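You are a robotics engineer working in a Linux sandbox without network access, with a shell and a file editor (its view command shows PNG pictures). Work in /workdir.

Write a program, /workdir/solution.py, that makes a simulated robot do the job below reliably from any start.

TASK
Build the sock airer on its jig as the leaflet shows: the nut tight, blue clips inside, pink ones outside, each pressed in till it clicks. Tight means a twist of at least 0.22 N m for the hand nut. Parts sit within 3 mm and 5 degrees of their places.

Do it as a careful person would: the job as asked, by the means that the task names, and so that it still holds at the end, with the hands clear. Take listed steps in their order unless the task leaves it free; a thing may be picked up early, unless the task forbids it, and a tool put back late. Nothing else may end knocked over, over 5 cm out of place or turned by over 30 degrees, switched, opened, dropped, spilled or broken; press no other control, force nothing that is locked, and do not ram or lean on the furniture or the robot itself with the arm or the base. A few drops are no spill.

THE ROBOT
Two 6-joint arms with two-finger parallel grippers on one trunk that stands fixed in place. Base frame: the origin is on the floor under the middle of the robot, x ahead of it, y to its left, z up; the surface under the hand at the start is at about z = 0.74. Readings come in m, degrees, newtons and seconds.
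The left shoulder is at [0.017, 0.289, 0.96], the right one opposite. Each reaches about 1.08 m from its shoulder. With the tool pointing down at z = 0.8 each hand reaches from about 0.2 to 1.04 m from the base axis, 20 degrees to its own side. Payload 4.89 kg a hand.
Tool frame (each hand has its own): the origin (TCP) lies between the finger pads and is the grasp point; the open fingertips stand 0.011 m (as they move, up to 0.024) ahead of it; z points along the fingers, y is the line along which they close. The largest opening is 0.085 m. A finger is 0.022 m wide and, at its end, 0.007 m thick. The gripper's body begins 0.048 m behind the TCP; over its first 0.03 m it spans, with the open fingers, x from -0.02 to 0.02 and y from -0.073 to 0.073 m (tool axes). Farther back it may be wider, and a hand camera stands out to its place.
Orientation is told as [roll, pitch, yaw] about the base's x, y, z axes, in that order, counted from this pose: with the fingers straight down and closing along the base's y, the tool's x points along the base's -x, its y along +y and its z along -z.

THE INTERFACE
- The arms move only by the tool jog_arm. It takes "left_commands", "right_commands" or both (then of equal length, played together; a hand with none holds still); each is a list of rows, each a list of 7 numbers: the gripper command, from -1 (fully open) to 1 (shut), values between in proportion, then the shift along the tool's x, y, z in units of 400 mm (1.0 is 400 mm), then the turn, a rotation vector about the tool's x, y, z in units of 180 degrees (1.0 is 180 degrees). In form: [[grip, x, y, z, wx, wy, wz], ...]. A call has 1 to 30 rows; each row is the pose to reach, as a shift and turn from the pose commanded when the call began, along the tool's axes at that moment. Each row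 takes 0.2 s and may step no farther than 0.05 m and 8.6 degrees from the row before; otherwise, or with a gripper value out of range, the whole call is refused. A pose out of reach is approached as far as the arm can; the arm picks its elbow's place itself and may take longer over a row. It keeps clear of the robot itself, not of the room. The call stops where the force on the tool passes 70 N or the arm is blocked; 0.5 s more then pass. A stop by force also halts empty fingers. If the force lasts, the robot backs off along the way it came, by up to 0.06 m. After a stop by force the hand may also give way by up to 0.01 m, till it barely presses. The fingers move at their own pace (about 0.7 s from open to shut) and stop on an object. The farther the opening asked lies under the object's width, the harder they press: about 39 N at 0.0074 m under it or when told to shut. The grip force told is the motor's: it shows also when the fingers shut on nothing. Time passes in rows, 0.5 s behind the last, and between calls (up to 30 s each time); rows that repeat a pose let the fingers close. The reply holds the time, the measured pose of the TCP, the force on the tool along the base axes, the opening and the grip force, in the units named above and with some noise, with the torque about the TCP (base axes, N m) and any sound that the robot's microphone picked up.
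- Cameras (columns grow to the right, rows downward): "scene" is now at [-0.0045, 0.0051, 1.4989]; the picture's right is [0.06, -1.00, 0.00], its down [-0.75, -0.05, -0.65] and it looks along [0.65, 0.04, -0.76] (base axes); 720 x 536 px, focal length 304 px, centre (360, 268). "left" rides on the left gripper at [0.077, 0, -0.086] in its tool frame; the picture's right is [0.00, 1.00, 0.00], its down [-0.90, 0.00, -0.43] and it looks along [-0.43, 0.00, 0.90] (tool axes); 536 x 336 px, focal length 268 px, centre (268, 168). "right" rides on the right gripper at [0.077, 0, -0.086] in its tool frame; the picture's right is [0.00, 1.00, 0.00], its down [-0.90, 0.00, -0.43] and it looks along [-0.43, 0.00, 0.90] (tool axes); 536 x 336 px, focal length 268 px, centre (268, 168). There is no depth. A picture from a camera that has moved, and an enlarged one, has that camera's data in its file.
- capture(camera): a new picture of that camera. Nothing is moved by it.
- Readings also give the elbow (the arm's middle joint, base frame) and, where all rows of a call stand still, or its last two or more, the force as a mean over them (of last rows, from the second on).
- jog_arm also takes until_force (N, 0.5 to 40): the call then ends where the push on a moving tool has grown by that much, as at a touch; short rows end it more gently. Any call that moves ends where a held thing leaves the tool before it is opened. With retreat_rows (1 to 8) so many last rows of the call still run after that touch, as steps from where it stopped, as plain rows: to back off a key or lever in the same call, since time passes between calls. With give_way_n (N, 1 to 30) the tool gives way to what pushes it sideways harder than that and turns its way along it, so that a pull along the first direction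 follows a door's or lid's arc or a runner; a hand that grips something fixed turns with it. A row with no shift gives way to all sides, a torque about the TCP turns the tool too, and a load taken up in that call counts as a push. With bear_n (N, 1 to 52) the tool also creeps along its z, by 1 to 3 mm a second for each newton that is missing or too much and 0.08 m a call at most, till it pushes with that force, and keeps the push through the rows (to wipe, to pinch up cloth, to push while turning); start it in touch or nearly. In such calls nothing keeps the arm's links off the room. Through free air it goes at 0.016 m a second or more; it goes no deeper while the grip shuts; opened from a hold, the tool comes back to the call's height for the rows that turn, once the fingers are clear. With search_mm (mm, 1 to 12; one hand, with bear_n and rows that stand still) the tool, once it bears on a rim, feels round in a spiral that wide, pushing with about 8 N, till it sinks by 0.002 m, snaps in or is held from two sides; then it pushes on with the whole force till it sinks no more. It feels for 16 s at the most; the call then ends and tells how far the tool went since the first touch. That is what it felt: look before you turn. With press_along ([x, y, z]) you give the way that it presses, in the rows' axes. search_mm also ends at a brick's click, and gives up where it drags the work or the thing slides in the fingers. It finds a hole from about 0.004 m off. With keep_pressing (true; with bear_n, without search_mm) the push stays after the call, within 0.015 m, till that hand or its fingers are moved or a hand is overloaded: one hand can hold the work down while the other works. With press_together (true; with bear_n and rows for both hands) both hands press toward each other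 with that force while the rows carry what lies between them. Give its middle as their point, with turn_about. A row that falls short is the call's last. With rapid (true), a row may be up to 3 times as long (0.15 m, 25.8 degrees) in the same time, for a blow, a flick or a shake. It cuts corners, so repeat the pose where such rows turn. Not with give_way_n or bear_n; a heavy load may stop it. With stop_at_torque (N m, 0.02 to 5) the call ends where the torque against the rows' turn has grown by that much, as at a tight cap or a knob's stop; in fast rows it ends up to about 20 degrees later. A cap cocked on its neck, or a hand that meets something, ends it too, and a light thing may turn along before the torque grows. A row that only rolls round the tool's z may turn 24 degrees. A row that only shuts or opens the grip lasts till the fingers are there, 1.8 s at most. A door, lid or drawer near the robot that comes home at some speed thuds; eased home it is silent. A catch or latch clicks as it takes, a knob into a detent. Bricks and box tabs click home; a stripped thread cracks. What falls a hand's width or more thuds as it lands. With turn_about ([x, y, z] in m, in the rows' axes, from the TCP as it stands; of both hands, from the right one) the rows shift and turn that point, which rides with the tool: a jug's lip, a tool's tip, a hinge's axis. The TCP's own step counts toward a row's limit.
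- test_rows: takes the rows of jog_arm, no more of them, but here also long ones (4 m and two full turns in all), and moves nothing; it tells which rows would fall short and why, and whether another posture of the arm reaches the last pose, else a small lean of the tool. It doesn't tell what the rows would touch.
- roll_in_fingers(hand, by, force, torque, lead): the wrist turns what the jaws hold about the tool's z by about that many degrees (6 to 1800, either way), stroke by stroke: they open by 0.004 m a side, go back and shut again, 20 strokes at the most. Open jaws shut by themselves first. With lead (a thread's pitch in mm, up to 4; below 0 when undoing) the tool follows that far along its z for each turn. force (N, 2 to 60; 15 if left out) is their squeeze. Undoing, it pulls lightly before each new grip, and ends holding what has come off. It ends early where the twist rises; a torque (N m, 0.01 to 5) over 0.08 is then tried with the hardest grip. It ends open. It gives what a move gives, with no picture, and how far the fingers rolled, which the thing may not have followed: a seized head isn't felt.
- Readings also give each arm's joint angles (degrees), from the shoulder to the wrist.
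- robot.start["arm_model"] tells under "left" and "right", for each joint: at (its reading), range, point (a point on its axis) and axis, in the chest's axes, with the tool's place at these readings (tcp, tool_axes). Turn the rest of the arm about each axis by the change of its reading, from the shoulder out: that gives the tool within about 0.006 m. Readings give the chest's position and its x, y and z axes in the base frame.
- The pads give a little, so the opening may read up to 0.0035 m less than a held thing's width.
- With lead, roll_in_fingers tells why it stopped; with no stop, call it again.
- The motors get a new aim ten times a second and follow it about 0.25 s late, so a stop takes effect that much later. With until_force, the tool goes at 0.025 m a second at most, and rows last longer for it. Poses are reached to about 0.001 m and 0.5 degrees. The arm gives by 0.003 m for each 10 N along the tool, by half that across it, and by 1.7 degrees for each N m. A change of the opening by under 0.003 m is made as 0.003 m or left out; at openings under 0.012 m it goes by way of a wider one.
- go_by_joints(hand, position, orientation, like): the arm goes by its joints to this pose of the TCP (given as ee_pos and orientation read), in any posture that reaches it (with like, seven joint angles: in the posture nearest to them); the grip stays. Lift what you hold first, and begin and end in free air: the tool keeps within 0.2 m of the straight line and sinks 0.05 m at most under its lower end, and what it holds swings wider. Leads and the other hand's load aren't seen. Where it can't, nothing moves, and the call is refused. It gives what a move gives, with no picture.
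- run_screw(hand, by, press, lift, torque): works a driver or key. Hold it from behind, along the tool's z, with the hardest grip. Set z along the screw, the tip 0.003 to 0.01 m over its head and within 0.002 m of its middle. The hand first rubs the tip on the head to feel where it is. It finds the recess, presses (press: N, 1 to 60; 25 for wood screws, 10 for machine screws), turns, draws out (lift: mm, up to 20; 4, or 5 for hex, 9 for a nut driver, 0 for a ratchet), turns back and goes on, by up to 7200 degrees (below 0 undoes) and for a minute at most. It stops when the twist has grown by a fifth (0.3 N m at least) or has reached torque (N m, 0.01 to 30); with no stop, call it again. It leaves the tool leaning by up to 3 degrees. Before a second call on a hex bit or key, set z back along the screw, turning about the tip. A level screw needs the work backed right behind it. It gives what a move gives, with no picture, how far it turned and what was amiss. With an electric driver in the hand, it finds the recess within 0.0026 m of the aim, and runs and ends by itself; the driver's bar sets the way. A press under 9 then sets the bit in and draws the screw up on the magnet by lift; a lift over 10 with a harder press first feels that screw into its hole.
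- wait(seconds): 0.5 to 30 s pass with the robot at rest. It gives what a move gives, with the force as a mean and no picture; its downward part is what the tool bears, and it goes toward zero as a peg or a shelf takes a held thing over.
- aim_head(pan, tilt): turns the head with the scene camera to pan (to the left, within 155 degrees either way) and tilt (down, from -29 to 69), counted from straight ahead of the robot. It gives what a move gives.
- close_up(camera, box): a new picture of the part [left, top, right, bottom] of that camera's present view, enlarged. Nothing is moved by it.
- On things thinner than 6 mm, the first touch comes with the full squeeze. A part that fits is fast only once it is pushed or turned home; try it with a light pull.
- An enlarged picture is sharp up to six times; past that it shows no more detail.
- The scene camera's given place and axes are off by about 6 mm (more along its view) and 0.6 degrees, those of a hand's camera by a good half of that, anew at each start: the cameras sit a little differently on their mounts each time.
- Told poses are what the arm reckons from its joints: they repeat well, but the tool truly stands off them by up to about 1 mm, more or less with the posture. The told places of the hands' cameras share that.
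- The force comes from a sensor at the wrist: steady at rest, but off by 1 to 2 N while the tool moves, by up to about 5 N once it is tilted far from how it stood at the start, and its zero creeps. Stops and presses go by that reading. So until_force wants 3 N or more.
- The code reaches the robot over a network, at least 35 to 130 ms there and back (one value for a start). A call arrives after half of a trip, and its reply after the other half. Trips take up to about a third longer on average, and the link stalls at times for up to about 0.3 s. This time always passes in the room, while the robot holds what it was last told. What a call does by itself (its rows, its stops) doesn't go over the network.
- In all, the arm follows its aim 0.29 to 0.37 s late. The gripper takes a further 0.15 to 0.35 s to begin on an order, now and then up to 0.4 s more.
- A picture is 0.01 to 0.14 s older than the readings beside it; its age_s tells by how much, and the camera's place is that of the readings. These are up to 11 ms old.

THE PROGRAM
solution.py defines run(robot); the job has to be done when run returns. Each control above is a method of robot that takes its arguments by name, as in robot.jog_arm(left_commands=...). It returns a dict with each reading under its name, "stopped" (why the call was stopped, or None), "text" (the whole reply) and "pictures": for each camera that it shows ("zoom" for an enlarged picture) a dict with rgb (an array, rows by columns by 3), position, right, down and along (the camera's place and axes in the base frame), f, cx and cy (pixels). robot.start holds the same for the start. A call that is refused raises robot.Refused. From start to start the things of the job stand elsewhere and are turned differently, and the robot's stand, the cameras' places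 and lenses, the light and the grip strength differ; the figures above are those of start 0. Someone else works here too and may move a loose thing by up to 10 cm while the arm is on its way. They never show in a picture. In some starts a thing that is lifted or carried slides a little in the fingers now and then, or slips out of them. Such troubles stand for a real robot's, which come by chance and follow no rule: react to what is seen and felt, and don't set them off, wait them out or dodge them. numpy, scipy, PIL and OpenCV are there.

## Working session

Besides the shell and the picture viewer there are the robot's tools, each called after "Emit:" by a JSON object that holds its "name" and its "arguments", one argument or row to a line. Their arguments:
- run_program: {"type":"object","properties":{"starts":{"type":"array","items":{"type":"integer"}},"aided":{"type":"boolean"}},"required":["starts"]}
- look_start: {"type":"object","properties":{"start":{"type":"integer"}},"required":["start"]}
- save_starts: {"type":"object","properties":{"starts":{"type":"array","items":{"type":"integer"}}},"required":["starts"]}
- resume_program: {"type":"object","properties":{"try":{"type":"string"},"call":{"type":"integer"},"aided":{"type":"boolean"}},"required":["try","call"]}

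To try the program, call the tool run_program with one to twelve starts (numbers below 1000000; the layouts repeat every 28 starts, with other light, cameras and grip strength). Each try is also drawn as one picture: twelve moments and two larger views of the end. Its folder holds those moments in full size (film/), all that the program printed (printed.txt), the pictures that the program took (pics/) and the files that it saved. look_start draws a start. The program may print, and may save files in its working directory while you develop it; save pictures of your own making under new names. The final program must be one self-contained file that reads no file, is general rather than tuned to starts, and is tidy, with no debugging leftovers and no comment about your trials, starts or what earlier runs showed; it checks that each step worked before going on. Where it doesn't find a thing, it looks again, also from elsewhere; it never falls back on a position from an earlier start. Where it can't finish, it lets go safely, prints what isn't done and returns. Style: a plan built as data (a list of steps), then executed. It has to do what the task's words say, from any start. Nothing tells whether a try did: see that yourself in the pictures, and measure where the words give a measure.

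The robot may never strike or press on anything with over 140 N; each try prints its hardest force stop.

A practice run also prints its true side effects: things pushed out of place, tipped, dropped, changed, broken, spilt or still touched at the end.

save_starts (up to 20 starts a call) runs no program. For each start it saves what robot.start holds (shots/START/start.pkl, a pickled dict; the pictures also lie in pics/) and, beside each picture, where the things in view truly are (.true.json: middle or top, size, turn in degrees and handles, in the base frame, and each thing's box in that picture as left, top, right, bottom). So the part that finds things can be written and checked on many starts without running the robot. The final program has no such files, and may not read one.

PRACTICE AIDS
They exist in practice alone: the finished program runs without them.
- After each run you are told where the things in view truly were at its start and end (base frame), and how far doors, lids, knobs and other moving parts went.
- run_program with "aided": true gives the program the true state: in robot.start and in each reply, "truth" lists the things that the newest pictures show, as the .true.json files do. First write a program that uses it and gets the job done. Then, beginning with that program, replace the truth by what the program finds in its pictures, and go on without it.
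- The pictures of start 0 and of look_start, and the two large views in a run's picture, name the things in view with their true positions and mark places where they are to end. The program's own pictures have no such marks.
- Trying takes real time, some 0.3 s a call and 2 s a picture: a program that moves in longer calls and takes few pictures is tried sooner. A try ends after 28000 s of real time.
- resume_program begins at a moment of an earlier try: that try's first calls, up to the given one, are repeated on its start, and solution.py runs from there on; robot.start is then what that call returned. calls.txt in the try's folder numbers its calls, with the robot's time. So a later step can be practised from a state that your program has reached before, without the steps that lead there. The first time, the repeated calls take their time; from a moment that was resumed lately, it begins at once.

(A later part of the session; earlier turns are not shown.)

```bash
cd /workdir && cat src/10_geometry.py src/40_bench.py
```

```text
"""Builds the sock airer on its jig: six arms, the hand nut, six blue and six pink clips.

Each hand camera is calibrated on the hub. Parts are found by colour and measured by fitting
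their edges: where they lie, in the fingers, and once more where they were put.
Poses are 4 x 4 matrices, lengths are in metres and angles in degrees.
"""
import contextlib
import copy
import itertools
from collections import namedtuple

import cv2
import numpy as np
from scipy import ndimage
from scipy.optimize import least_squares
from scipy.spatial.transform import Rotation

MM = 0.001
UP = np.array([0.0, 0.0, 1.0])


class Trouble(Exception):
    """Something did not go as planned; the step may be tried again."""


class NoWay(Trouble):
    """A hand cannot get to a place; nothing has moved."""


# ---------------------------------------------------------------- poses

def pose(position=(0, 0, 0), axes=np.eye(3)):
    T = np.eye(4)
    T[:3, :3], T[:3, 3] = axes, position
    return T


def turn(axes, degrees):
    return pose(axes=Rotation.from_euler(axes, degrees, degrees=True).as_matrix())


def shift(x=0.0, y=0.0, z=0.0):
    return pose((x, y, z))


def raised(T, height):
    return shift(z=height) @ T


def moved(T, step):
    return pose(step) @ T


def inv(T):
    return pose(-T[:3, :3].T @ T[:3, 3], T[:3, :3].T)


def apply(T, points):
    return np.asarray(points) @ T[:3, :3].T + T[:3, 3]


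def nudge(v):
    """The pose for three shifts and a rotation vector."""
    return pose(v[:3], cv2.Rodrigues(np.radians(np.asarray(v[3:6], float)))[0])


def twist(T):
    """The inverse of nudge."""
    return np.r_[T[:3, 3], Rotation.from_matrix(T[:3, :3]).as_rotvec(degrees=True)]


def apart(A, B):
    """The distance and the angle between two poses."""
    cosine = (np.trace(A[:3, :3].T @ B[:3, :3]) - 1) / 2
    return np.linalg.norm(A[:3, 3] - B[:3, 3]), np.degrees(np.arccos(np.clip(cosine, -1, 1)))


def unit(v):
    return v / np.maximum(np.linalg.norm(v, axis=-1, keepdims=True), 1e-12)


def tilt_of(T):
    return np.degrees(np.arccos(np.clip(T[2, 2], -1, 1)))


def bearing(v):
    return np.degrees(np.arctan2(v[1], v[0]))


def levelled(T):
    return pose(T[:3, 3]) @ turn("z", bearing(T[:3, 0]))


# ---------------------------------------------------------------- shapes

def polygon(radius, sides, x=0.0):
    angles = np.arange(sides) * 2 * np.pi / sides
    return np.c_[x + radius * np.cos(angles), radius * np.sin(angles)]


def rectangle(x0, x1, y0, y1):
    return np.array([(x0, y0), (x1, y0), (x1, y1), (x0, y1)], float)


def prism(outline, low, high, frame=np.eye(4)):
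    """The planes of a convex solid, sides first. The outline runs anticlockwise, in mm."""
    corners = np.asarray(outline) * MM
    out = unit(np.roll(corners, -1, 0) - corners)[:, ::-1] * (1, -1)
    sides = np.c_[out, np.zeros(len(out)), -(out * corners).sum(1)]
    return np.vstack([sides, (0, 0, 1, -high * MM), (0, 0, -1, low * MM)]) @ inv(frame)


def edge(a, b, face, wall, depth, spacing, frame=np.eye(4)):
    """Samples of a straight edge given in mm: point, direction, both normals, the wall's depth.

    An edge is used where it is an outline, or where its wall shows some pixels wide.
    """
    a, b = np.array(a, float), np.array(b, float)
    count = max(1, int(np.linalg.norm(b - a) / spacing))
    points = apply(frame, np.linspace(a, b, count + 2)[1:-1] * MM)
    vectors = unit(np.array([b - a, face, wall], float)) @ frame[:3, :3].T
    return np.c_[points, np.tile(np.r_[vectors.ravel(), depth * MM], (count, 1))]


def rim(outline, z, depth, spacing, frame=np.eye(4)):
    """The edges round a face that looks up; a hole's outline runs clockwise."""
    return np.vstack([edge((*a, z), (*b, z), UP, (b[1] - a[1], a[0] - b[0], 0), depth, spacing, frame)
                      for a, b in zip(outline, np.roll(outline, -1, 0))])


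def hidden(points, eye, solids, inset=0.0):
    """Which points a solid hides from the eye."""
    result = np.zeros(len(points), bool)
    for planes in solids:
        start = points @ planes[:, :3].T + planes[:, 3] + inset
        rate = (eye - points) @ planes[:, :3].T + 1e-15
        crossing = -start / rate
        enter = np.where(rate < 0, crossing, 0).max(1).clip(0)
        result |= enter < np.where(rate > 0, crossing, 1).min(1).clip(None, 1)
    return result


def clearance(balls, solids):
    """The least gap between balls (centre, radius) and solids."""
    least = np.inf
    middle = balls[:, :3].mean(0)
    size = (np.linalg.norm(balls[:, :3] - middle, axis=1) + balls[:, 3]).max()
    for planes in solids:
        if (planes[:, :3] @ middle + planes[:, 3]).max() - size > least:
            continue
        outside = balls[:, :3] @ planes[:, :3].T + planes[:, 3]
        side, cap = outside[:, :-2].max(1), outside[:, -2:].max(1)
        gap = np.where((side > 0) & (cap > 0), np.hypot(side, cap), np.maximum(side, cap))
        least = min(least, (gap - balls[:, 3]).min())
    return least


def balls_at(T, balls):
    return np.c_[apply(T, balls[:, :3]), balls[:, 3]]


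class Shape:
    """A rigid thing: edges to look for, solids that hide and obstruct, and balls that fill it."""

    def __init__(self, name, edges, solids, balls=(), key=(0, 0, 0), handle=(0, 0, 0), grips=(0,), lean=0,
                 symmetry=360, rests=()):
        self.name, self.edges, self.solids = name, np.vstack(edges), solids
        self.points = self.edges[::3, :3]
        self.balls = np.array(balls, float).reshape(-1, 4) * MM
        self.key = np.array(key) * MM        # the point that has to meet its seat
        self.handle = np.array(handle) * MM  # the size of the block, just under its origin, by which it is held
        self.width = self.handle[1]          # between the fingers while it is built in
        self.grips = np.array(grips) * MM    # where along the handle it may be taken, the best first
        self.lean = lean                     # how far the tool may lean while it is built in
        self.symmetry = symmetry             # the least turn that leaves it the same
        self.rests = rests                   # groups of sides that may be up while it is righted, the best first

    def solids_at(self, T, margin=0.0):
        back = inv(T)
        return [planes @ back - (0, 0, 0, margin) for planes in self.solids]


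DEEP = 1e6
OVER = turn("x", 180)
SIDES_UP = [np.eye(4), turn("y", 90), turn("y", -90), turn("x", 90), turn("x", -90), OVER]

# The jig with the hub. Origin: on the hub's axis, at the level where the arms lie; x through a pin.
JIG_HEIGHT, PIN_RADIUS, PIN_HEIGHT, STUD_HEIGHT = 78 * MM, 26 * MM, 11 * MM, 26.3 * MM
WEDGE = np.array([(22.22, -2.32), (40.35, -13.13), (40.35, 13.13), (22.22, 2.32)])
SLOTS = [turn("z", 60 * k) for k in range(6)]
JIG = Shape(
    "jig",
    [rim(WEDGE, 9, DEEP, 2.5, slot @ turn("z", 30)) for slot in SLOTS]
    + [rim(polygon(3.07, 10, 26), 10.25, DEEP, 9, slot) for slot in SLOTS]
    + [rim(polygon(68.05, 80)[::-1], 0, 6, 9)],
    [prism(WEDGE, 0, 9, slot @ turn("z", 30)) for slot in SLOTS]
    + [prism(polygon(4.5, 8), 0, 26.3), prism(polygon(148, 36), -20, 0)])

# The four posts on which the jig stands. Origin: that of the jig; x through a post.
QUARTERS = [turn("z", 90 * k) for k in range(4)]
POSTS = Shape(
    "posts",
    [rim(polygon(11, 12, 112), z, 0, 9, quarter) for quarter in QUARTERS for z in (-70, -55, -40)],
    [prism(polygon(radius, 10, 112), -78, top, quarter)
     for quarter in QUARTERS for radius, top in ((16, -20), (25, -75))])

# An arm. Origin: the middle of its ribbed face; x from the pin's hole toward the outer end.
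ARM_HEIGHT = 12 * MM
PIN_HOLE, CLIP_HOLES = -55 * MM, {"blue": -3 * MM, "pink": 51 * MM}
ARM_FACES = (np.eye(4), shift(z=-ARM_HEIGHT) @ OVER)
ARM_RIBS = (rectangle(-35, -15, -3, 3), rectangle(9, 39, -3, 3))
ARM = Shape(
    "arm",
    [rim(rectangle(-63, 63, -8, 8), 0, 12, 2.5, face) for face in ARM_FACES]
    + [rim(polygon(radius, 20, x)[::-1], 0, DEEP, 9, face)
       for face in ARM_FACES for x, radius in ((-55, 3.47), (-3, 2.92), (51, 2.92))],
    [prism(rectangle(-63, 63, -8, 8), -12, 0)] + [prism(rib, 0, 2.5) for rib in ARM_RIBS],
    [(x, y, -6, 6.5) for x in range(-57, 58, 19) for y in (-3, 3)],
    key=(-55, 0, -12), handle=(126, 16, 12), grips=(-8, 8, -22, 24, 40, -40, 56, -56), lean=30,
    rests=(SIDES_UP[1:3], SIDES_UP[3:]))
RIBS = Shape("ribs", [rim(rib, 2.5, DEEP, 2.5) for rib in ARM_RIBS], ARM.solids)

# The hand nut, taken as round. Origin: the middle of the knob's top.
NUT_HEIGHT, NUT_PITCH, NUT_FLIP = 24 * MM, 1.25, shift(z=-44 * MM) @ OVER
NUT = Shape(
    "nut",
    [rim(polygon(16.75, 48), 0, 20, 9), rim(polygon(4.24, 30)[::-1], 0, DEEP, 9),
     rim(polygon(38.1, 60), -20, 4, 9), rim(polygon(38.1, 60), 24, 4, 9, OVER)],
    [prism(polygon(16.9, 16), -20, 0), prism(polygon(38.1, 20), -24, -20)],
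    [(x, y, -22, 3) for x, y in polygon(36, 16)] + [(0, 0, -11, 13)],
    key=(0, 0, -24), handle=(33.5, 33.5, 19.5), symmetry=30,
    rests=([turn("y", 40)], [turn("y", 55)], [turn("y", 68)]))  # from its rim it tips on to its flange

# A clip. Origin: the middle of its jaws' end; the stud points along -z, y is across its flat sides.
CLIP_HEIGHT, CLIP_STUD = 55 * MM, 8 * MM
CLIP_SIDES = [turn("z", yaw) @ turn("x", 90) for yaw in (0, 180)]
CLIP_PROFILE = np.array([(6.6, -46.8), (10.4, -46.8), (6.62, -24.5), (5.92, -4.65), (3.6, 0), (0.38, 0)])
CLIP_HEAD = np.array(list(itertools.product((-3, 3), (-3, 0, 3), (-1, -5, -10)))) * MM  # points inside the jaws


def clip_edges(side):
    """The edges of one half of a clip: round both flat sides, and from one of them to the other."""
    walls = [(b[1] - a[1], a[0] - b[0], 0) for a, b in zip(CLIP_PROFILE, CLIP_PROFILE[1:])] + [(-1, 0, 0)]
    edges = []
    for a, b, wall, next_wall in zip(CLIP_PROFILE, CLIP_PROFILE[1:], walls, walls[1:]):
        edges += [edge((*a, z), (*b, z), (0, 0, z), wall, 0, 1.0, side) for z in (-6, 6)]
        edges += [edge((*b, -5), (*b, 5), wall, next_wall, 0, 0.6, side)] if np.cross(wall, next_wall)[2] > 0 else []
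    return np.vstack(edges)


def both_halves(profile):
    return prism(np.vstack([profile, profile[::-1] * (-1, 1)]), -6, 6, CLIP_SIDES[0])


CLIP = Shape(
    "clip",
    [clip_edges(side) for side in CLIP_SIDES],
    [both_halves(CLIP_PROFILE[2:5]), both_halves(CLIP_PROFILE[1:3]),
     prism(polygon(6.5, 12), -55, -51), prism(polygon(2.8, 8), -63, -47)],
    [(0, 0, -7, 8), (0, 0, -23, 9), (0, 0, -41, 12), (0, 0, -53, 7), (0, 0, -60, 3)],
    key=(0, 0, -63), handle=(13.2, 12, 47), grips=(0, -4, 4, -16, 16, -23, 23), lean=36, symmetry=180,
    rests=(SIDES_UP[1:5],))

# The board in which the clips stand. Origin: the middle of its top.
BOARD_HEIGHT, BOARD_HALVES = 15 * MM, (72 * MM, 90 * MM)
BOARD = Shape("board", [rim(rectangle(-72, 72, -90, 90), 0, 15, 4)], [prism(rectangle(-72, 72, -90, 90), -15, 0)])
SOCKET = Shape("socket", [rim(rectangle(-3.2, 3.2, -3.2, 3.2)[::-1], 0, DEEP, 1)], [])
BOARD_SEATS = np.array([shift(x * MM, y * MM, CLIP_HEIGHT) for x in (-52, 0, 52) for y in (-69, -23, 23, 69)])
BOARD_GAPS = np.array(list(itertools.product((-26, 26), (-46, 0, 46), [0]))) * MM  # points between the seats

# The leaflet, a tent of card, with a margin. Origin: the middle of its lower edge; it leans toward x.
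LEAFLET = Shape("leaflet", [rim(rectangle(0, 305, -215, 215), 0, 0, 25, shift(z=0.005) @ turn("y", -60))],
                [prism([(-12, 0), (250, 0), (165, 280), (145, 280)], -225, 225, turn("x", 90))])


# ---------------------------------------------------------------- the workplace

TABLE = 0.74
FREE = 0.02  # the gap kept in travelling
KNOWN = (1, 2, 0.01, 0.01, 0.01, 0.5)  # the play of a thing that has been measured before


class Part:
    """A thing on the table, where it was last seen, and whether it is built in or lies as it fell."""

    def __init__(self, shape, colour, T, fixed=False):
        self.shape, self.colour, self.pose, self.fixed, self.fallen = shape, colour, T, fixed, False

    def __str__(self):
        return f"{self.colour or 'airer'} {self.shape.name}"

    @property
    def points(self):
        return apply(self.pose, self.shape.points)


class Bench:
    """What is known of the table, and how the hands get about on it."""

    def __init__(self, robot):
        self.robot = robot
        self.hands = [Hand(robot, "left"), Hand(robot, "right")]
        self.table = TABLE
        self.jig = self.leaflet = None
        self.parts = []
        self.doubt = 0.025  # how far the leaflet may stand from where it was seen
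        self.home = None    # the hub's pose as it was found
        self.ground = []    # the outline of all that was seen to lie on the table
        self.built = {}     # the part that each finished step put in
        self.lost = []      # places at which parts went missing, the latest first
        self.grasp = None   # how the last part was taken
        self.misses = []    # poses that are better not tried a second time
        self.board_dragged = False

    def other(self, hand):
        return self.hands[hand is self.hands[0]]

    def loose(self, shape, colour):
        held = [hand.load for hand in self.hands]
        return [p for p in self.parts if (p.shape, p.colour) == (shape, colour) and not p.fixed and p not in held]

    def forget(self, part):
        """Notes that a part is no longer known to be where it was."""
        self.parts = [each for each in self.parts if each is not part]
        self.lost.insert(0, part.pose[:2, 3])

    def missed(self, T):
        return sum(np.less(apart(T, miss), (0.008, 15)).all() for miss in self.misses)

    def solids(self, without=(), margin=0.0):
        """Everything that stands on the table, but for these parts and those in a hand."""
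        skipped = [*without, *(hand.load for hand in self.hands)]
        solids = [] if self.leaflet is None else LEAFLET.solids_at(self.leaflet, self.doubt)
        return solids + [s for p in self.parts if p not in skipped for s in p.shape.solids_at(p.pose, margin)]

    def swung(self, T, angle):
        """A pose turned about the hub's axis."""
        return self.jig.pose @ turn("z", angle) @ inv(self.jig.pose) @ T

    def gap(self, balls, solids):
        return min(clearance(balls, solids), (balls[:, 2] - balls[:, 3]).min() - self.table)

    def room(self, hand, poses):
        """The least gap that the hand and its load keep in passing these poses."""
        balls = [hand.body(T, hand.width) for T in poses]
        if hand.load:
            balls += [balls_at(T @ hand.hold, hand.load.shape.balls) for T in poses]
        other = self.other(hand)
        return self.gap(np.vstack(balls), self.solids() + (other.solids(other.pose, other.width) if other.load else []))

    def way(self, hand, goal):
        """A free path to the goal: straight if possible, else out from under any rim and over the things between."""
        start = hand.pose
        tightest = self.room(hand, [start, goal]) - 1.5 * MM
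        narrow = np.clip(tightest, -3 * MM, 1 * MM)

        def above(T, height, inward=0):
            T = raised(T, max(0.0, self.table + height - T[2, 3]))
            step = unit((hand.shoulder - T[:3, 3]) * (1, 1, 0)) * 0.005
            return next((P for P in (pose(step * k) @ T for k in range(inward, 60)) if hand.spare_reach(P) > 0), T)

        def free(a, b, wanted):
            path = [a] + hand.line(a, b, 0.012)
            between = [T for T in path if min(apart(T, start)[0], apart(T, goal)[0]) > 0.025]
            return (min(map(hand.spare_reach, path)) > -4 * MM and self.room(hand, path) >= min(wanted, tightest)
                    and (not between or self.room(hand, between) >= wanted))

        if free(start, goal, 0.006 if apart(start, goal)[0] < 0.12 else FREE):
            stops = [start, goal]
        else:
            asides = [start] + [shift(*step) @ start for radius in (0.02, 0.05, 0.09) for step in polygon(radius, 12)]
            out = next((T for wanted, T in itertools.product((0.008, narrow), asides)
                        if free(start, T, min(wanted, tightest)) and free(T, above(T, 0.14), wanted)), start)
            for wanted, inward, height in itertools.product((FREE, 0.006), (0, 30), np.arange(0.1, 0.4, 0.04)):
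                stops = [start, out, above(out, height), above(out, height, inward),
                         above(goal, height, inward), above(goal, height), goal]
                if all(free(stops[k], stops[k + 1], narrow if k in (1, 5) else wanted) for k in (2, 4, 3, 1, 5)):
                    break
            else:
                raise NoWay(f"the {hand.name} hand has no free way")
        legs = [(a, b) for a, b in zip(stops, stops[1:]) if not np.allclose(a, b)]
        return [T for a, b in legs for T in hand.line(a, b, 0.03 if hand.load else 0.04) + [b]] or [goal]

    def go(self, hand, goal):
        """Takes a hand to a pose in free air, with the other one out of the way unless it holds something."""
        if not self.other(hand).load:
            self.park(self.other(hand))
        hand.follow(self.way(hand, goal))

    def park(self, hand):
        if hand.pose[2, 2] > -0.5:  # a level tool has to be turned down before it comes near its shoulder
            hand.follow(self.way(hand, hand.posed((hand.pose + hand.rest)[:3, 3] / 2, -UP, 0)))
        if apart(hand.pose, hand.rest)[0] > 0.02:
            hand.follow(self.way(hand, hand.rest))

    def viewpoint(self, hand, points, distance, roll=None, pointing=-UP):
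        """The free pose, nearest to this roll and pointing, from which the camera sees the points."""
        middle, solids = points.mean(0), self.solids([p for p in self.parts if not p.fixed])
        roll = hand.roll(hand.pose) if roll is None else roll
        pointings = [pointing] + [leaning(tilt, bearing(middle - hand.shoulder) + swing)
                                  for tilt in (10, 20, 30, 40, 50) for swing in (0, -40, 40, -80, 80)]
        options = []
        for z, r in itertools.product(pointings, [roll, *span(150, 50)]):
            T = hand.posed(middle, z, r)
            T = pose(middle - apply(T, hand.mount[:3, 3] + GAZE * distance)) @ T
            if hand.reaches(T, 0.005):
                unseen = hidden(points, apply(T, hand.mount[:3, 3]), solids, 2 * MM).mean()
                options.append((100 * np.linalg.norm(z - pointing) + 0.15 * abs(r - roll) + 200 * unseen, T))
        for _, T in sorted(options, key=lambda option: option[0]):
            if self.room(hand, [T]) > 0.025:
                return T
        raise NoWay(f"the {hand.name} hand finds no place to look from")

    def nearer_hand(self, place):
        return min(self.hands, key=lambda hand: np.linalg.norm(place - hand.shoulder))

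    def head_view(self):
        for hand in self.hands:
            self.park(hand)
        picture = self.robot.capture(camera="scene")["pictures"]["scene"]
        return View(picture, grey_of({"rgb": picture["rgb"][len(picture["rgb"]) // 3:, 180:-180]}))


def leaning(tilt, heading):
    """The direction that is so far from straight down, toward this heading."""
    return apply(turn("yz", (-tilt, heading)), -UP)


def find_jig(bench):
    """Finds the jig and the leaflet with the head."""
    for pan, tilt in ((0, 48), (20, 45), (-20, 45), (0, 60)):
        bench.robot.aim_head(pan=pan, tilt=tilt)
        view = bench.head_view()
        middle = spot_jig(view, bench.table + JIG_HEIGHT)
        if bench.jig is None and middle is not None:
            bench.jig = Part(JIG, None, pose(middle), fixed=True)
            bench.parts.append(bench.jig)
        if bench.leaflet is None:
            places = np.array(list(itertools.product(np.arange(0.5, 1.3, 0.01), span(0.8, 0.01), [bench.table])))
            bench.leaflet = spot_leaflet(view, places, span(45, 3), 0.011)
        if bench.jig and bench.leaflet is not None:
            return
    if not bench.jig:
        raise Trouble("the jig is not to be seen")


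def solve_mount(views, poses, level=None):
    """The jig's pose, and the correction to the camera's mount, that agree best with several views of the hub."""
    play = np.array([20 * MM] * 3 + [0.2, 0.2, 10] + [5 * MM] * 3 + [0.5] * 3)
    anchor, x = levelled(poses[0]), np.zeros(12)
    if level is not None:
        anchor[2, 3], play[2] = level, 0.01 * MM
    matches = [view.match(JIG, None, T, 0.5 * MM) for view, T in zip(views, poses)]

    def misses(v):
        jig, error = anchor @ nudge((v * play)[:6]), nudge((v * play)[6:])
        return np.concatenate([view.misses(m, jig, view.told @ error) for view, m in zip(views, matches)])

    for soft in (20, 3, 1):
        x = least_squares(lambda v: np.r_[softened(misses(v), soft), 5 * v], x, method="lm").x
    if np.median(np.abs(misses(x))) > 1.0:
        raise Trouble("the views of the hub disagree")
    told = nudge(np.mean([twist(inv(view.camera) @ view.told) for view in views], 0))
    return levelled(anchor @ nudge((x * play)[:6])), told @ nudge((x * play)[6:])


def feel_level(bench, hand):
    """The level of the jig's ring, by a light touch."""
    middle = bench.jig.pose[:3, 3]
    place = middle + 0.105 * unit((hand.shoulder - middle) * (1, 1, 0))
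    hand.grip(0.02)
    bench.go(hand, hand.posed(place + UP * (FINGERTIP + 0.009), -UP, hand.roll(hand.pose)))
    touched = hand.feel(-UP * 0.018, 4, 0.8 * MM)
    hand.pause()
    level = hand.pose[2, 3] - FINGERTIP
    hand.move(raised(hand.pose, 0.04))
    if not touched:
        raise Trouble("the jig is not where it was seen")
    return level


def calibrate(bench, side):
    """Measures the hub from several sides, and with it how the hand's camera sits."""
    hand = next(hand for hand in bench.hands if hand.name == side)
    hand.grip(FULL_OPENING)
    jig, views, poses = bench.jig.pose, [], []
    outward = bearing(jig[:3, 3] - hand.shoulder)
    for roll, tilt, swing in ((0, 20, 0), (-70, 25, 80), (-150, 0, 0), (-70, 25, -60),
                              (70, 25, -80), (150, 0, 0), (70, 25, 60)):
        points = apply(jig, JIG.points)
        bench.go(hand, bench.viewpoint(hand, points, 0.19, roll, leaning(tilt, outward + swing)))
        view = hand.snap(points, 0.02 if views else 0.05)
        guess = jig
        if not views:
            middle = spot_jig(view, jig[2, 3])
            guess = jig if middle is None else pose(middle, jig[:3, :3])
            guess = view.best_of(JIG, None, spread(guess, span(6, 2), span(6, 2), yaws=span(30, 4)), 2 * MM)
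        guess = view.best_of(JIG, None, spread(guess, span(18, 1.5), span(18, 1.5)), 2 * MM)
        T, seen = fit([view], JIG, None, guess, (20, 20, 10, 1, 1, 5), 3 * MM)
        if seen > 0.6:
            jig = jig if views else T
            views.append(view)
            poses.append(T)
    if len(views) < 5:
        raise Trouble(f"the {side} camera does not make out the hub")
    bench.jig.pose, _ = solve_mount(views, poses)
    bench.jig.pose, correction = solve_mount(views, poses, feel_level(bench, hand))
    hand.mount = hand.mount @ correction
    bench.home, bench.table = bench.jig.pose, bench.jig.pose[2, 3] - JIG_HEIGHT


def measure_leaflet(bench):
    """Measures more closely where the leaflet stands, so that the hands can work beside it."""
    if bench.leaflet is not None:
        hand, yaw = bench.nearer_hand(bench.leaflet[:3, 3]), bearing(bench.leaflet[:3, 0])
        bench.go(hand, bench.viewpoint(hand, apply(bench.leaflet, LEAFLET.points), 0.5, 0, leaning(45, yaw)))
        hand.grip(FULL_OPENING)
        places = spread(bench.leaflet, span(60, 2), span(60, 2))[:, :3, 3]
        T = spot_leaflet(hand.snap(), places, yaw + span(8, 1), 0.004)
        if T is not None:
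            bench.leaflet, bench.doubt = T, 0.0
```

```bash
cd /workdir && cat src/50_parts.py src/80_plan.py; cat dev/build.sh; cat dev/resume.sh; sed -n 1,200p dev/lib.py; ls dev
```

```text
# ---------------------------------------------------------------- finding the parts

COUNTS = {(CLIP, "pink"): 6, (CLIP, "blue"): 6, (NUT, "yellow"): 1, (ARM, "green"): 6}
FOOTPRINTS = {  # length, width and level of the patch that a lying thing makes, and the height of its top
    ARM: (0.124, 0.017, 0.008, ARM_HEIGHT),
    NUT: (0.066, 0.066, 0.004, NUT_HEIGHT),
    BOARD: (0.144, 0.180, 0.014, BOARD_HEIGHT),
}


def patches(bench, view, shape, colour, least=0.5):
    """Rough poses of the things of this kind that lie on the table."""
    length, width, level, top = FOOTPRINTS[shape]
    plan = view.plan(colour, bench.table + level)
    return [pose((x, y, bench.table + top)) @ turn("z", yaw) for x, y, yaw in spot_patches(plan, length, width, least)]


def locate(view, shape, colour, T):
    """From a rough pose, that of a thing which is shifted or turned on its ground, and the share of its edges seen."""
    play = play_on(T[2, :3], 20, 10)
    if shape is BOARD:
        T = view.best_of(shape, colour, spread(T, span(12, 3), span(12, 3), yaws=span(6, 2)), 3 * MM)
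    T, seen = fit([view], shape, colour, T, play, 5 * MM)
    if shape is ARM and tilt_of(T) < 1:
        guesses = [view.best_of(shape, colour, spread(T @ turn("z", yaw), span(45, 1)), 1 * MM) for yaw in (0, 180)]
        T, seen = best_seen(fit([view], shape, colour, guess, play, 1.8 * MM) for guess in guesses)
    if shape is CLIP and 0.2 < seen < 0.6:  # sides that are seen at a graze mirror the ground
        T, seen = fit([view], shape, None, T, play, 1.8 * MM)
    return T, seen


def stands_at(view, colour, T, least=0.5):
    """Whether the view shows this colour on at least this share of the head of a clip at T."""
    return lookup(view.mask(colour), view.project(apply(T, CLIP_HEAD))[None]).mean() > least


def under_jig(bench, place):
    return hidden(place[None], place + UP, JIG.solids_at(bench.jig.pose))[0]


def pointings_for(bench, place):
    """Five ways to look at a place: from above and from all round or, under the jig, from low down outside."""
    if under_jig(bench, place):
        return [leaning(50, bearing(bench.jig.pose[:3, 3] - place) + swing) for swing in (0, 25, 50, -25, -50)]
    return [-UP] + [leaning(35, heading) for heading in range(0, 360, 90)]


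def round_jig(bench, radius, heading):
    """A place just over the table, so far from the jig's axis."""
    return apply(pose((*bench.jig.pose[:2, 3], bench.table + 0.012)) @ turn("z", heading), (radius, 0, 0))


def look_at(bench, place, pointing, distance=0.32, reach=None):
    """A hand's view of a place, enlarged to this reach round it if one is given."""
    ring, hand = np.c_[polygon(1, 8), np.zeros(8)], bench.nearer_hand(place)
    bench.go(hand, bench.viewpoint(hand, place + 0.05 * ring, distance, pointing=pointing))
    hand.grip(FULL_OPENING)
    return hand.snap(None if reach is None else place + reach * ring)


def find_posts(bench):
    """Looks under the jig for its posts."""
    place = round_jig(bench, 0.1, 180)
    view = look_at(bench, place, pointings_for(bench, place)[0]).behind(bench.solids())
    wood = view.mask("wood")

    def share(T):
        points = apply(T, POSTS.edges[:, :3])
        return np.average(lookup(wood, view.project(points)[None])[0], weights=view.shows(points) + 1e-9)

    T = max(spread(bench.jig.pose, yaws=range(90)), key=share)
    if share(T) < 0.5:
        raise Trouble("the jig's posts are not made out")
    bench.parts.append(Part(POSTS, None, T, fixed=True))


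def standing_clips(bench):
    return [part for colour in CLIP_HOLES for part in bench.loose(CLIP, colour) if not part.fallen]


def take_stock(bench, view, shape, colour):
    """Brings the list up to date with the things of this kind that a view shows lying ready."""
    view = view.behind(bench.solids([part for part in bench.parts if not part.fixed]))
    for T in patches(bench, view, shape, colour):
        T, seen = locate(view, shape, colour, T)
        new, olds = Part(shape, colour, T), bench.loose(shape, colour)
        if seen < (0.8 if shape is NUT else 0.6) or view.shows(new.points).mean() < (0.75 if shape is BOARD else 0.55):
            continue
        if all(apart(old.pose, T)[0] > 0.012 for old in olds):
            bench.ground = cv2.convexHull(np.float32([*bench.ground, *new.points[:, :2]]))[:, 0]
            bench.parts = [part for part in bench.parts if shape is ARM or part not in olds] + [new]
            if shape is BOARD:
                bench.parts = [part for part in bench.parts if part not in standing_clips(bench)]
                bench.parts += [Part(CLIP, tint, seat) for seat in T @ BOARD_SEATS for tint in CLIP_HOLES
                                if stands_at(view, tint, seat)]
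        elif shape is BOARD:
            change = max((T @ turn("z", yaw) @ inv(olds[0].pose) for yaw in (0, 180)), key=np.trace)
            for part in olds + standing_clips(bench):
                part.pose = change @ part.pose


def accounted_for(bench, colour, margin):
    """Solids round the known parts of this colour."""
    return [solid for part in bench.parts if part.colour == colour for solid in part.shape.solids_at(part.pose, margin)]


def strays(bench, view, colour, margin):
    """The places, on the table or on the jig, at which a view shows this colour though no known part is there."""
    view, eye = view.behind(bench.solids(bench.parts) + accounted_for(bench, colour, margin)), view.camera[:3, 3]
    for x, y in spot_blotches(view.plan(colour, bench.table + 0.008)):
        place = np.array([[x, y, bench.table + 0.008]])
        if hidden(place, eye, JIG.solids_at(bench.jig.pose))[0]:
            place = view.on_level(view.project(place), bench.jig.pose[2, 3] + 0.008)
        yield place[0]


def carve(bench, views, colour, place):
    """The points of the largest unknown lump round a place that has this colour from all sides."""
    levels = np.arange(bench.table + 0.002, bench.table + 0.16, 0.003) - place[2]
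    grid = place + np.stack(np.meshgrid(span(0.1, 0.003), span(0.1, 0.003), levels), -1)
    points, known = grid.reshape(-1, 3), accounted_for(bench, colour, 2 * MM)
    coloured = np.array([lookup(view.mask(colour), view.project(grid.reshape(-1, len(levels), 3))).ravel() > 0.5
                         for view in views])
    votes, likely = np.zeros(len(points)), np.flatnonzero(coloured.sum(0) >= 2)
    for view, has in zip(views, coloured[:, likely]):
        explained = hidden(view.on_level(view.project(points[likely]), bench.table), view.camera[:3, 3], known)
        votes[likely] += view.shows(points[likely]) * np.where(has, ~explained, -len(views))
    labels, count = ndimage.label((votes >= 2).reshape(grid.shape[:3]), np.ones((3, 3, 3)))
    return grid[labels == np.bincount(labels.ravel())[1:].argmax() + 1] if count else points[:0]


def principal_pose(points):
    """A pose in the middle of the points, with x along their length."""
    axes = np.linalg.svd(points - points.mean(0), full_matrices=False)[2].T
    axes[:, 2] = np.cross(axes[:, 0], axes[:, 1])
    return pose(axes @ np.percentile(points @ axes, (2, 98), axis=0).mean(0), axes)


def ribbed_face(views, T):
    """The pose of an arm that lies at T or the other way up, told by its ribs where they show clear of its outline."""
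    def ribs_seen(view, face):
        def clear(points):
            pixels, outline = (view.project(apply(face, each)) for each in (points, ARM.edges[:, :3]))
            return (np.linalg.norm(pixels[:, None] - outline, axis=2) > 4).all(1)

        found = view.match(RIBS, "green", face, 0.3 * MM)
        near = np.abs(view.misses(found, face)) < 1.5
        return clear(found[0][near]).sum() - 0.2 * clear(view.edges(RIBS, face)[0]).sum()

    return max((T @ face for face in ARM_FACES), key=lambda face: sum(ribs_seen(view, face) for view in views))


def squared_up(views, shape, colour, T):
    """Fits that start from the part lying flat, on each of the sides that are turned down at T."""
    colour = None if shape is CLIP else colour
    for side in pose(shape.points.mean(0)) @ SIDES_UP:
        if tilt_of(T @ side) < 70:
            flat = levelled(T @ side) @ inv(side)
            flat, _ = fit(views, shape, colour, flat, (20, 20, 20, *play_on(flat[2, :3], 20, 10)[3:]), 4 * MM)
            yield fit(views, shape, colour, flat, [20] * 6, 3 * MM)


def make_out(views, shape, colour, lump):
    """The pose, in any posture, of the part that makes this lump, and the share of its edges seen."""
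    def best(fits):
        return best_seen(each for each in fits if apply(each[0], shape.points)[:, 2].min() > lump[:, 2].min() - 0.012)

    seen_as, own, found = principal_pose(lump), inv(principal_pose(shape.edges[:, :3])), []
    clearest = max(views, key=lambda view: view.shows(lump).sum() * np.ptp(view.project(lump), axis=0).max())
    for end, roll in itertools.product((0, 180), range(0, 180, 30)):
        poses = spread(seen_as @ turn("YX", (end, roll)), span(30, 1), span(4, 2), span(4, 2)) @ own
        T, _ = fit(views, shape, colour, clearest.best_of(shape, colour, poses, 1.5 * MM), [20] * 6, 6 * MM)
        found.append(fit(views, shape, colour, T, [20] * 6, 3 * MM))
    if shape is NUT:  # its flange looks the same either way up
        found.append(fit(views, shape, colour, best_seen(found)[0] @ NUT_FLIP, [20] * 6, 3 * MM))
    T, seen = best(found)
    if 0 < seen < 0.9:
        T, seen = best([(T, seen), *squared_up(views, shape, colour, T)])
    return ribbed_face(views, T) if shape is ARM and seen else T, seen


def examine(bench, shape, colour, place):
    """Looks at a place from five sides for a part that has come to lie there."""
    views = [look_at(bench, place, pointing, 0.26, 0.09).behind(bench.solids(margin=1 * MM))
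             for pointing in pointings_for(bench, place)]
    lump = carve(bench, views, colour, place)
    T, seen = make_out(views, shape, colour, lump) if len(lump) > 30 else (None, 0)
    if seen > 0.6:
        part = Part(shape, colour, levelled(T) if tilt_of(T) < 3 else T)
        height = T[2, 3] - bench.table - (BOARD_HEIGHT + CLIP_HEIGHT if shape is CLIP else FOOTPRINTS[shape][3])
        part.fallen = tilt_of(T) >= 3 or abs(height) > 3 * MM
        part.pose = part.pose if part.fallen else raised(part.pose, -height)
        bench.parts.append(part)


def places_to_look(bench, shape, colour):
    """Where a part went missing, where the head sees this colour, round and under the jig, all over the table."""
    level = bench.table + 0.012
    yield from (np.r_[place, level] for place in bench.lost[:2])
    view = bench.head_view()
    if shape is CLIP:
        boards = patches(bench, view.behind(JIG.solids_at(bench.jig.pose)), BOARD, "wood", 0.25)
        yield from (T[:3, 3] for T in boards[:2])
    for place in strays(bench, view, colour, 0.015):
        if all(np.linalg.norm(part.points - place, axis=1).min() > 0.025 for part in bench.loose(shape, colour)):
            yield place
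    yield from (round_jig(bench, 0.23, heading) for heading in (0, 50, -50, 100, -100, 150, -150))
    yield from (round_jig(bench, 0.09, heading) for heading in (-70, -120, 180, 120, 70))
    yield from np.array(list(itertools.product((0.5, 0.8), (0.5, 0.25, -0.25, -0.5), [level])))


def search(bench, shape, colour, anyhow):
    """Looks about until all parts of this kind are known: lying ready, or anyhow. Returns whether they are."""
    def missing():
        return sum((part.shape, part.colour) == (shape, colour) for part in bench.parts) < COUNTS[shape, colour]

    places = places_to_look(bench, shape, colour)
    while missing():
        place = next(places, None)
        if place is None:
            return False
        with contextlib.suppress(NoWay):
            view = look_at(bench, place, pointings_for(bench, place)[0])
            if not under_jig(bench, place):
                for kind in ((BOARD, "wood"), (NUT, "yellow"), (ARM, "green"))[:2 if anyhow else 3]:
                    take_stock(bench, view, *kind)
            for spot in strays(bench, view, colour, 4 * MM) if anyhow else ():
                if missing():
                    examine(bench, shape, colour, spot)
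    return True


def find_parts(bench):
    for shape, colour in COUNTS:
        if not (search(bench, shape, colour, False) or search(bench, shape, colour, True)):
            raise Trouble(f"a {colour} {shape.name} is not to be found")


# ---------------------------------------------------------------- the plan

PLAN = (
    [("find the jig", find_jig)]
    + [(f"calibrate the {side} camera", calibrate, side) for side in ("left", "right")]
    + [("measure the leaflet", measure_leaflet), ("find the parts", find_parts), ("find the jig's posts", find_posts)]
    + [(f"fit arm {slot + 1}", fit_arm, slot) for slot in range(6)]
    + [("start the nut", start_nut), ("tighten the nut", tighten_nut), ("measure the arms", survey)]
    + [(f"fit {colour} clip {slot + 1}", fit_clip, colour, slot) for colour in ("blue", "pink") for slot in range(6)]
    + [("straighten the arms", straighten), ("check the clips", check_clips)]
)
ATTEMPTS = 8


def recover(bench):
    """After a trouble: notes a part that a hand has lost, and puts aside one that it still holds."""
    for hand in bench.hands:
        hand.pause()
        if hand.load and holds(hand):
            put_aside(bench, hand)
        if hand.load:
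            hand.load.pose = (hand.load.pose + hand.load_pose) / 2
            bench.forget(hand.load)
            hand.load = None


def attempt(bench, name, action, *arguments):
    """Tries a step once; returns whether it worked."""
    try:
        action(bench, *arguments)
    except Trouble as trouble:
        print(f"{name}: {trouble}")
        return False
    return True


def clear_hands(bench):
    for hand in bench.hands:
        bench.park(hand)


def run(robot):
    bench = Bench(robot)
    for number, step in enumerate(PLAN):
        for _ in range(ATTEMPTS):
            if attempt(bench, *step):
                break
            any(attempt(bench, "free the hands", recover) for _ in range(ATTEMPTS))
        else:
            attempt(bench, "clear the hands", clear_hands)
            print("Not done:", ", ".join(step[0] for step in PLAN[number:]))
            return
    attempt(bench, "clear the hands", clear_hands)
    print("The airer is built.")
#!/bin/sh
# build.sh [try-file] : development build
cd /workdir && cat src/*.py $1 dev/debug.py > solution.py && python -m py_compile solution.py && (cd /tmp && python -c "import runpy; runpy.run_path(\"/workdir/solution.py\"); print(\"imports\")")
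#!/bin/sh
# resume.sh run call try-file
cd /workdir && dev/build.sh $3 && python - <<EOF
import pickle,base64
c=pickle.load(open('runs/$1/checkpoints.pkl','rb'))[$2]
open('solution.py','a').write('\nCKPT_CALL=$2\nCKPT_LABEL=%r\nCKPT=%r\n'%(c[0],base64.b64encode(c[1])))
print(c[0])
EOF
# offline access to the program's pieces
import glob, json, pickle, cv2, numpy as np
np.set_printoptions(suppress=True, precision=3, linewidth=200)
exec(compile(''.join(open(f).read() for f in sorted(glob.glob('/workdir/src/*.py'))), 'src', 'exec'))
def load_pic(path):
    path = path.replace('.png', '').replace('.json', '')
    j = json.load(open(path + '.json'))
    j['rgb'] = cv2.imread(path + '.png')[..., ::-1].copy()
    return j
def fmt(T):
    return '[%.1f %.1f %.1f | %.2f %.2f %.2f]' % (*(T[:3, 3] * 1000), *Rotation.from_matrix(T[:3, :3]).as_euler('xyz', degrees=True))
def load_fits(run):
    F = pickle.load(open(f'/workdir/runs/{run}/fits.pkl', 'rb'))
    return {f['n']: f for f in F}
def view_of(f):
    p = f['picture']
    if 'rgb' not in p: p['rgb'] = cv2.imdecode(p['png'], 1)[..., ::-1].copy()
    v = View(p, f['grey'], f['camera'], f['blockers']); v.picture = p
    return v
SHAPES = {s.name: s for s in list(globals().values()) if isinstance(s, Shape)}
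def draw(v, items, scale=2, gain=None):
    rgb = v.picture['rgb']
    gain = gain or min(3, 200 / np.percentile(rgb, 97))
    im = cv2.resize((rgb[..., ::-1] * gain).clip(0, 255).astype(np.uint8), None, fx=scale, fy=scale, interpolation=cv2.INTER_CUBIC)
    for shape, T, col in items:
        pts = v.edges(shape, T)[0]
        if len(pts):
            for u in (v.project(apply(T, pts)) + 0.5) * scale - 0.5:
                cv2.circle(im, tuple(np.round(u * 8).astype(int)), 6, col, -1, cv2.LINE_AA, 3)
    return im
import io, zlib, types
def load_bench(run, call):
    cls = dict(Grasp=Grasp, Bench=Bench, Hand=Hand, Part=Part, View=View, **{'S' + n: s for n, s in SHAPES.items()})
    class U(pickle.Unpickler):
        def persistent_load(self, k):
            return None if k == 'robot' else np.zeros(k[1], np.float32) if isinstance(k, tuple) else cls[k]
    return U(io.BytesIO(zlib.decompress(pickle.load(open(f'/workdir/runs/{run}/checkpoints.pkl', 'rb'))[call][1]))).load()
def matched(v, S, col, T, k=1.1, tol=0.4):
    im = draw(v, [], k)
    for u in (v.project(apply(T, v.edges(S, T)[0])) + .5) * k - .5: cv2.circle(im, tuple(u.round().astype(int)), 1, (255, 0, 0), -1)
    M = v.match(S, col, T, 0.5 * MM); d = v.misses(M, T); sc = v.scale(T[:3, 3])
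    for u, e in zip((M[1] + .5) * k - .5, d): cv2.circle(im, tuple(u.round().astype(int)), 1, (0, 255, 0) if abs(e) < max(1.2, tol * MM * sc) else (0, 0, 255), -1)
    return im
def sheet(ims, cols):
    ims = list(ims)
    while len(ims) % cols: ims.append(ims[0] * 0)
    cv2.imwrite('/workdir/tmp/a.png', np.vstack([np.hstack(ims[k:k + cols]) for k in range(0, len(ims), cols)]))
base0.py
build.sh
clips.py
core0.py
debug.py
drop.py
drop_rim.py
ed.py
ends.py
fin.py
flip.py
ho.py
hold_test.py
lay.py
lib.py
mont.py
mount.py
plan.py
plan_test.py
resume.sh
show.py
showm.py
stand.py
steps.py
sum.py
try1.py
try2.py
try3.py
try4.py
try_gauge.py
try_on.py
try_side.py
try_skew.py
try_str.py
try_torque.py
try_under.py
vis0.py
```

```bash
cd /workdir && cat src/30_hand.py
```

```text
# ---------------------------------------------------------------- the robot

DOWNWARD = turn("y", 180)
CAMERA_MOUNT = pose((0.077, 0, -0.086)) @ turn("y", -25.49) @ turn("z", 90)
GAZE = np.array([-0.225, 0, 0.974])  # a line of sight, in the tool's axes, that is clear of the fingers
FULL_OPENING, FINGERTIP = 0.085, 0.0245
ROLL_LIMIT = 171
POSE_STEP, TURN_STEP = 1 * MM, 0.5  # the arm takes its aim in these steps
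GIVE = 0.3 * MM  # how far the arm yields to each newton
ROW_UNITS = (0.4, 0.4, 0.4, 180, 180, 180)


def drawn_back(width):
    """How far the fingertips draw back as they open to this width."""
    return 13 * MM * (width / FULL_OPENING) ** 3


class Hand:
    """One arm with its gripper and camera."""

    def __init__(self, robot, name):
        self.robot, self.name, self.reading = robot, name, robot.start
        self.opening, self.heard = FULL_OPENING, ""
        self.load = self.hold = None  # the part in the fingers, and its pose in the tool's axes
        self.mount, self.grey = CAMERA_MOUNT, grey_of(robot.start["pictures"][name])
        self.field = View(robot.start["pictures"][name], self.grey)
        model = robot.start["arm_model"][name]
        point, axis, tcp = np.array(model["point"]), np.array(model["axis"]), np.array(model["tcp"])
        self.shoulder = point[0] + robot.start["chest position"]
        self.upper_arm = np.linalg.norm(np.cross(point[3] - point[1], axis[1]))
        self.forearm = np.linalg.norm(np.cross(point[4] - point[3], axis[1]))
        self.tool_length = abs((tcp - point[5]) @ axis[6])
        self.wrist_length = abs((tcp - point[5]) @ axis[5])
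        self.offset = (point[5] - point[0]) @ axis[1]
        self.rest = pose((0.36, 0.6 * np.sign(self.shoulder[1]), 1.08)) @ DOWNWARD

    def read(self, what):
        return self.reading[f"{self.name}_{what}"]

    @property
    def pose(self):
        return pose(self.read("ee_pos")) @ turn("xyz", self.read("orientation")) @ DOWNWARD

    @property
    def width(self):
        return self.read("grip_width")

    @property
    def load_pose(self):
        return self.pose @ self.hold

    # Kinematics

    def wrist(self, position, pointing):
        """The wrist's two centres, the axis between them and the normal of the arm's plane."""
        outer = position - self.tool_length * pointing
        x, y, _ = outer - self.shoulder
        heading = np.arctan2(y, x) - np.arcsin(np.clip(self.offset / np.hypot(x, y), -1, 1))
        normal = np.array([-np.sin(heading), np.cos(heading), 0])
        axis = unit(np.cross(pointing, normal))
        return outer, outer - self.wrist_length * axis, axis, normal

    def roll(self, T):
        axis = self.wrist(T[:3, 3], T[:3, 2])[2]
        return np.degrees(np.arctan2(-T[:3, 1] @ axis, -T[:3, 0] @ axis))

    def posed(self, position, pointing, roll):
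        axis = self.wrist(position, pointing)[2]
        return pose(position, np.c_[-axis, np.cross(axis, pointing), pointing]) @ nudge((0, 0, 0, 0, 0, -roll))

    def spare_reach(self, T):
        _, inner, _, normal = self.wrist(T[:3, 3], T[:3, 2])
        length = np.linalg.norm(inner - self.offset * normal - self.shoulder)
        return min(self.upper_arm + self.forearm - 8 * MM - length, length - 0.2)

    def reaches(self, T, spare=0.0):
        return self.spare_reach(T) >= spare and abs(self.roll(T)) < ROLL_LIMIT - 500 * spare

    def body(self, T, width):
        """Balls that fill the fingers, the gripper, its camera and the wrist."""
        half = width / MM / 2
        side = [(x, half + 3.5, 18.5, 6) for x in (-5, 5)] + [(x, half + 7, z, 7.5) for x in (-5, 5) for z in (10, -4)]
        side += [(0, half + 17, -27, 15), (0, half + 26, -44, 16), (0, 0.4 * half + 44, -68, 19), (0, 25, -92, 22)]
        middle = [(0, 0, -70, 23), (83, 0, -99, 21), (55, 0, -114, 14), (-43, 0, -101, 26)]
        middle += [(0, 0, z, 45) for z in (-128, -165, -205)]
        balls = np.array(side + [(x, -y, z, r) for x, y, z, r in side] + middle) * MM
        outer, inner, _, normal = self.wrist(T[:3, 3], T[:3, 2])
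        joints = [outer, inner] + [inner - k * self.offset * normal for k in (0.5, 1, 1.3)]
        joints += [joints[3] + k * (self.shoulder - joints[3]) for k in (0.12, 0.24)]
        return np.vstack([balls_at(T, balls), np.c_[joints, np.full(len(joints), 0.065)]])

    def solids(self, T, width):
        """What the other hand has to keep clear of."""
        return self.blockers(T, width) + [prism(rectangle(-70, 105, -70, 70), -310, -78, T)]

    def line(self, start, goal, step):
        """Poses from start to goal, with the wrist rolling the way that its range allows."""
        rolls = self.roll(start), self.roll(goal)
        count = max(1, int(np.ceil(apart(start, goal)[0] / step)), int(abs(rolls[1] - rolls[0]) / 8))
        while True:
            path = [self.posed(start[:3, 3] * (1 - k) + goal[:3, 3] * k, unit(start[:3, 2] * (1 - k) + goal[:3, 2] * k),
                               rolls[0] * (1 - k) + rolls[1] * k) for k in np.linspace(0, 1, count + 1)]
            widest = max(apart(a, b)[1] for a, b in zip(path, path[1:]))
            if widest < 7.8 or count > 200:
                return path[1:]
            count = int(count * widest / 7.8) + 1

    # Motion

    def order(self, control, **arguments):
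        """Calls one of the robot's controls and notes what was heard; returns why it stopped early, or None."""
        try:
            self.reading = control(**arguments)
        except self.robot.Refused as refusal:
            raise Trouble(f"the robot refused an order: {refusal}")
        self.heard += "".join(line for line in self.reading["text"].splitlines() if line.startswith("heard"))
        return self.reading["stopped"]

    def play(self, path, **options):
        """Runs through the poses; returns why the arm stopped early, or None."""
        grip = float(np.clip(1 - 2 * self.opening / FULL_OPENING, -1, 1))
        for first in range(0, len(path), 30):
            rows = [[grip, *(twist(inv(self.pose) @ T) / ROW_UNITS).tolist()] for T in path[first:first + 30]]
            if self.order(self.robot.jog_arm, **{f"{self.name}_commands": rows}, **options):
                return self.reading["stopped"]
        return None

    def follow(self, path):
        stopped = self.play(path)
        distance, angle = apart(self.pose, path[-1])
        if stopped:
            raise Trouble(stopped)
        if np.linalg.norm(self.read("ft_force")) > 25:
            self.give_way()
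            raise Trouble(f"the {self.name} hand has met something")
        if distance > 0.012 or angle > 3:
            raise Trouble(f"the {self.name} hand did not get where it was sent")

    def give_way(self):
        """Backs off from what pushes on the tool."""
        for _ in range(5):
            force = np.array(self.read("ft_force"))
            if np.linalg.norm(force) > 8:
                self.play([moved(self.pose, force * GIVE)] * 2)

    def move(self, goal, step=0.02):
        if not self.reaches(goal, -4 * MM):
            raise Trouble(f"a pose is out of the {self.name} hand's reach")
        self.follow(self.line(self.pose, goal, step))

    def settle(self, goal, key=(0, 0, 0)):
        """Brings the key point (in the tool's axes) as near to its place as the arm's steps allow."""
        target = apply(goal, key)
        for _ in range(4):
            here = self.pose
            nearest = np.round(twist(goal @ inv(here))[3:] / TURN_STEP)
            options = []
            for extra in itertools.product((0, -1, 1), repeat=3):
                T = pose(here[:3, 3], nudge(np.r_[0, 0, 0, (nearest + extra) * TURN_STEP])[:3, :3] @ here[:3, :3])
                options.append(pose(np.round((target - apply(T, key)) / POSE_STEP) * POSE_STEP) @ T)

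            def cost(T):
                return np.linalg.norm((apply(T, key) - target) * (1, 1, 0.3)) + 0.5 * MM * apart(T, goal)[1] ** 2

            best = min(options, key=cost)
            if cost(here) < cost(best) + 0.2 * MM:
                return
            self.move(best)

    def feel(self, way, force, step=2 * MM):
        """Shifts the tool until it meets this force, and leaves it unloaded; returns whether it met anything."""
        count = max(1, int(np.ceil(np.linalg.norm(way) / step)))
        path = [pose(np.asarray(way) * k) @ self.pose for k in np.linspace(0, 1, min(count, 30) + 1)[1:]]
        if self.play(path, until_force=force):
            return True
        if apart(self.pose, path[-1])[0] < 3 * MM:
            return False
        self.play([moved(self.pose, (self.pose - path[-1])[:3, 3])] * 2)
        return True

    def grip(self, opening):
        if opening != self.opening:
            self.opening = opening
            self.play([self.pose] * 2)

    def pause(self):
        self.order(self.robot.wait, seconds=0.5)

    # Sight

    def blockers(self, T, width):
        """Solids for the fingers and the palm."""
        half, tip = width / MM / 2, (FINGERTIP - drawn_back(width)) / MM + 1
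        solids = [prism(rectangle(-21, 21, -70, 70), -90, -47, T)]
        for side in (T, T @ turn("z", 180)):
            solids += [prism(rectangle(-12, 12, half - 0.7, half + 15), -20, tip, side),
                       prism(rectangle(-17, 17, min(half + 0.6, 20), half + 45), -50, tip - 39, side)]
        return solids

    def outlook(self, T):
        """A view that tells what the camera would have in sight from this pose of the tool."""
        view = self.field.behind(self.blockers(T, self.width))
        view.camera = T @ self.mount
        return view

    def snap(self, points=None, margin=0.008):
        """A new view from the hand's camera, enlarged to these points if any are given."""
        whole = self.outlook(self.pose)
        size = np.array(whole.image.shape[1::-1], float)
        zoom = 1.0
        if points is not None:
            pixels, room = whole.project(points), margin * whole.scale(points)[:, None]
            low, high = (pixels - room).min(0).clip(0, size), (pixels + room).max(0).clip(0, size)
            zoom = min(6.0, (size / np.maximum(high - low, 1)).min())
        if zoom < 1.1:
            picture = self.robot.capture(camera=self.name)["pictures"][self.name]
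        else:
            corner = ((low + high - size / zoom) / 2).clip(0, size - size / zoom)
            box = np.r_[corner, corner + size / zoom].tolist()
            picture = self.robot.close_up(camera=self.name, box=box)["pictures"]["zoom"]
        return View(picture, self.grey, whole.camera, whole.blockers)
```

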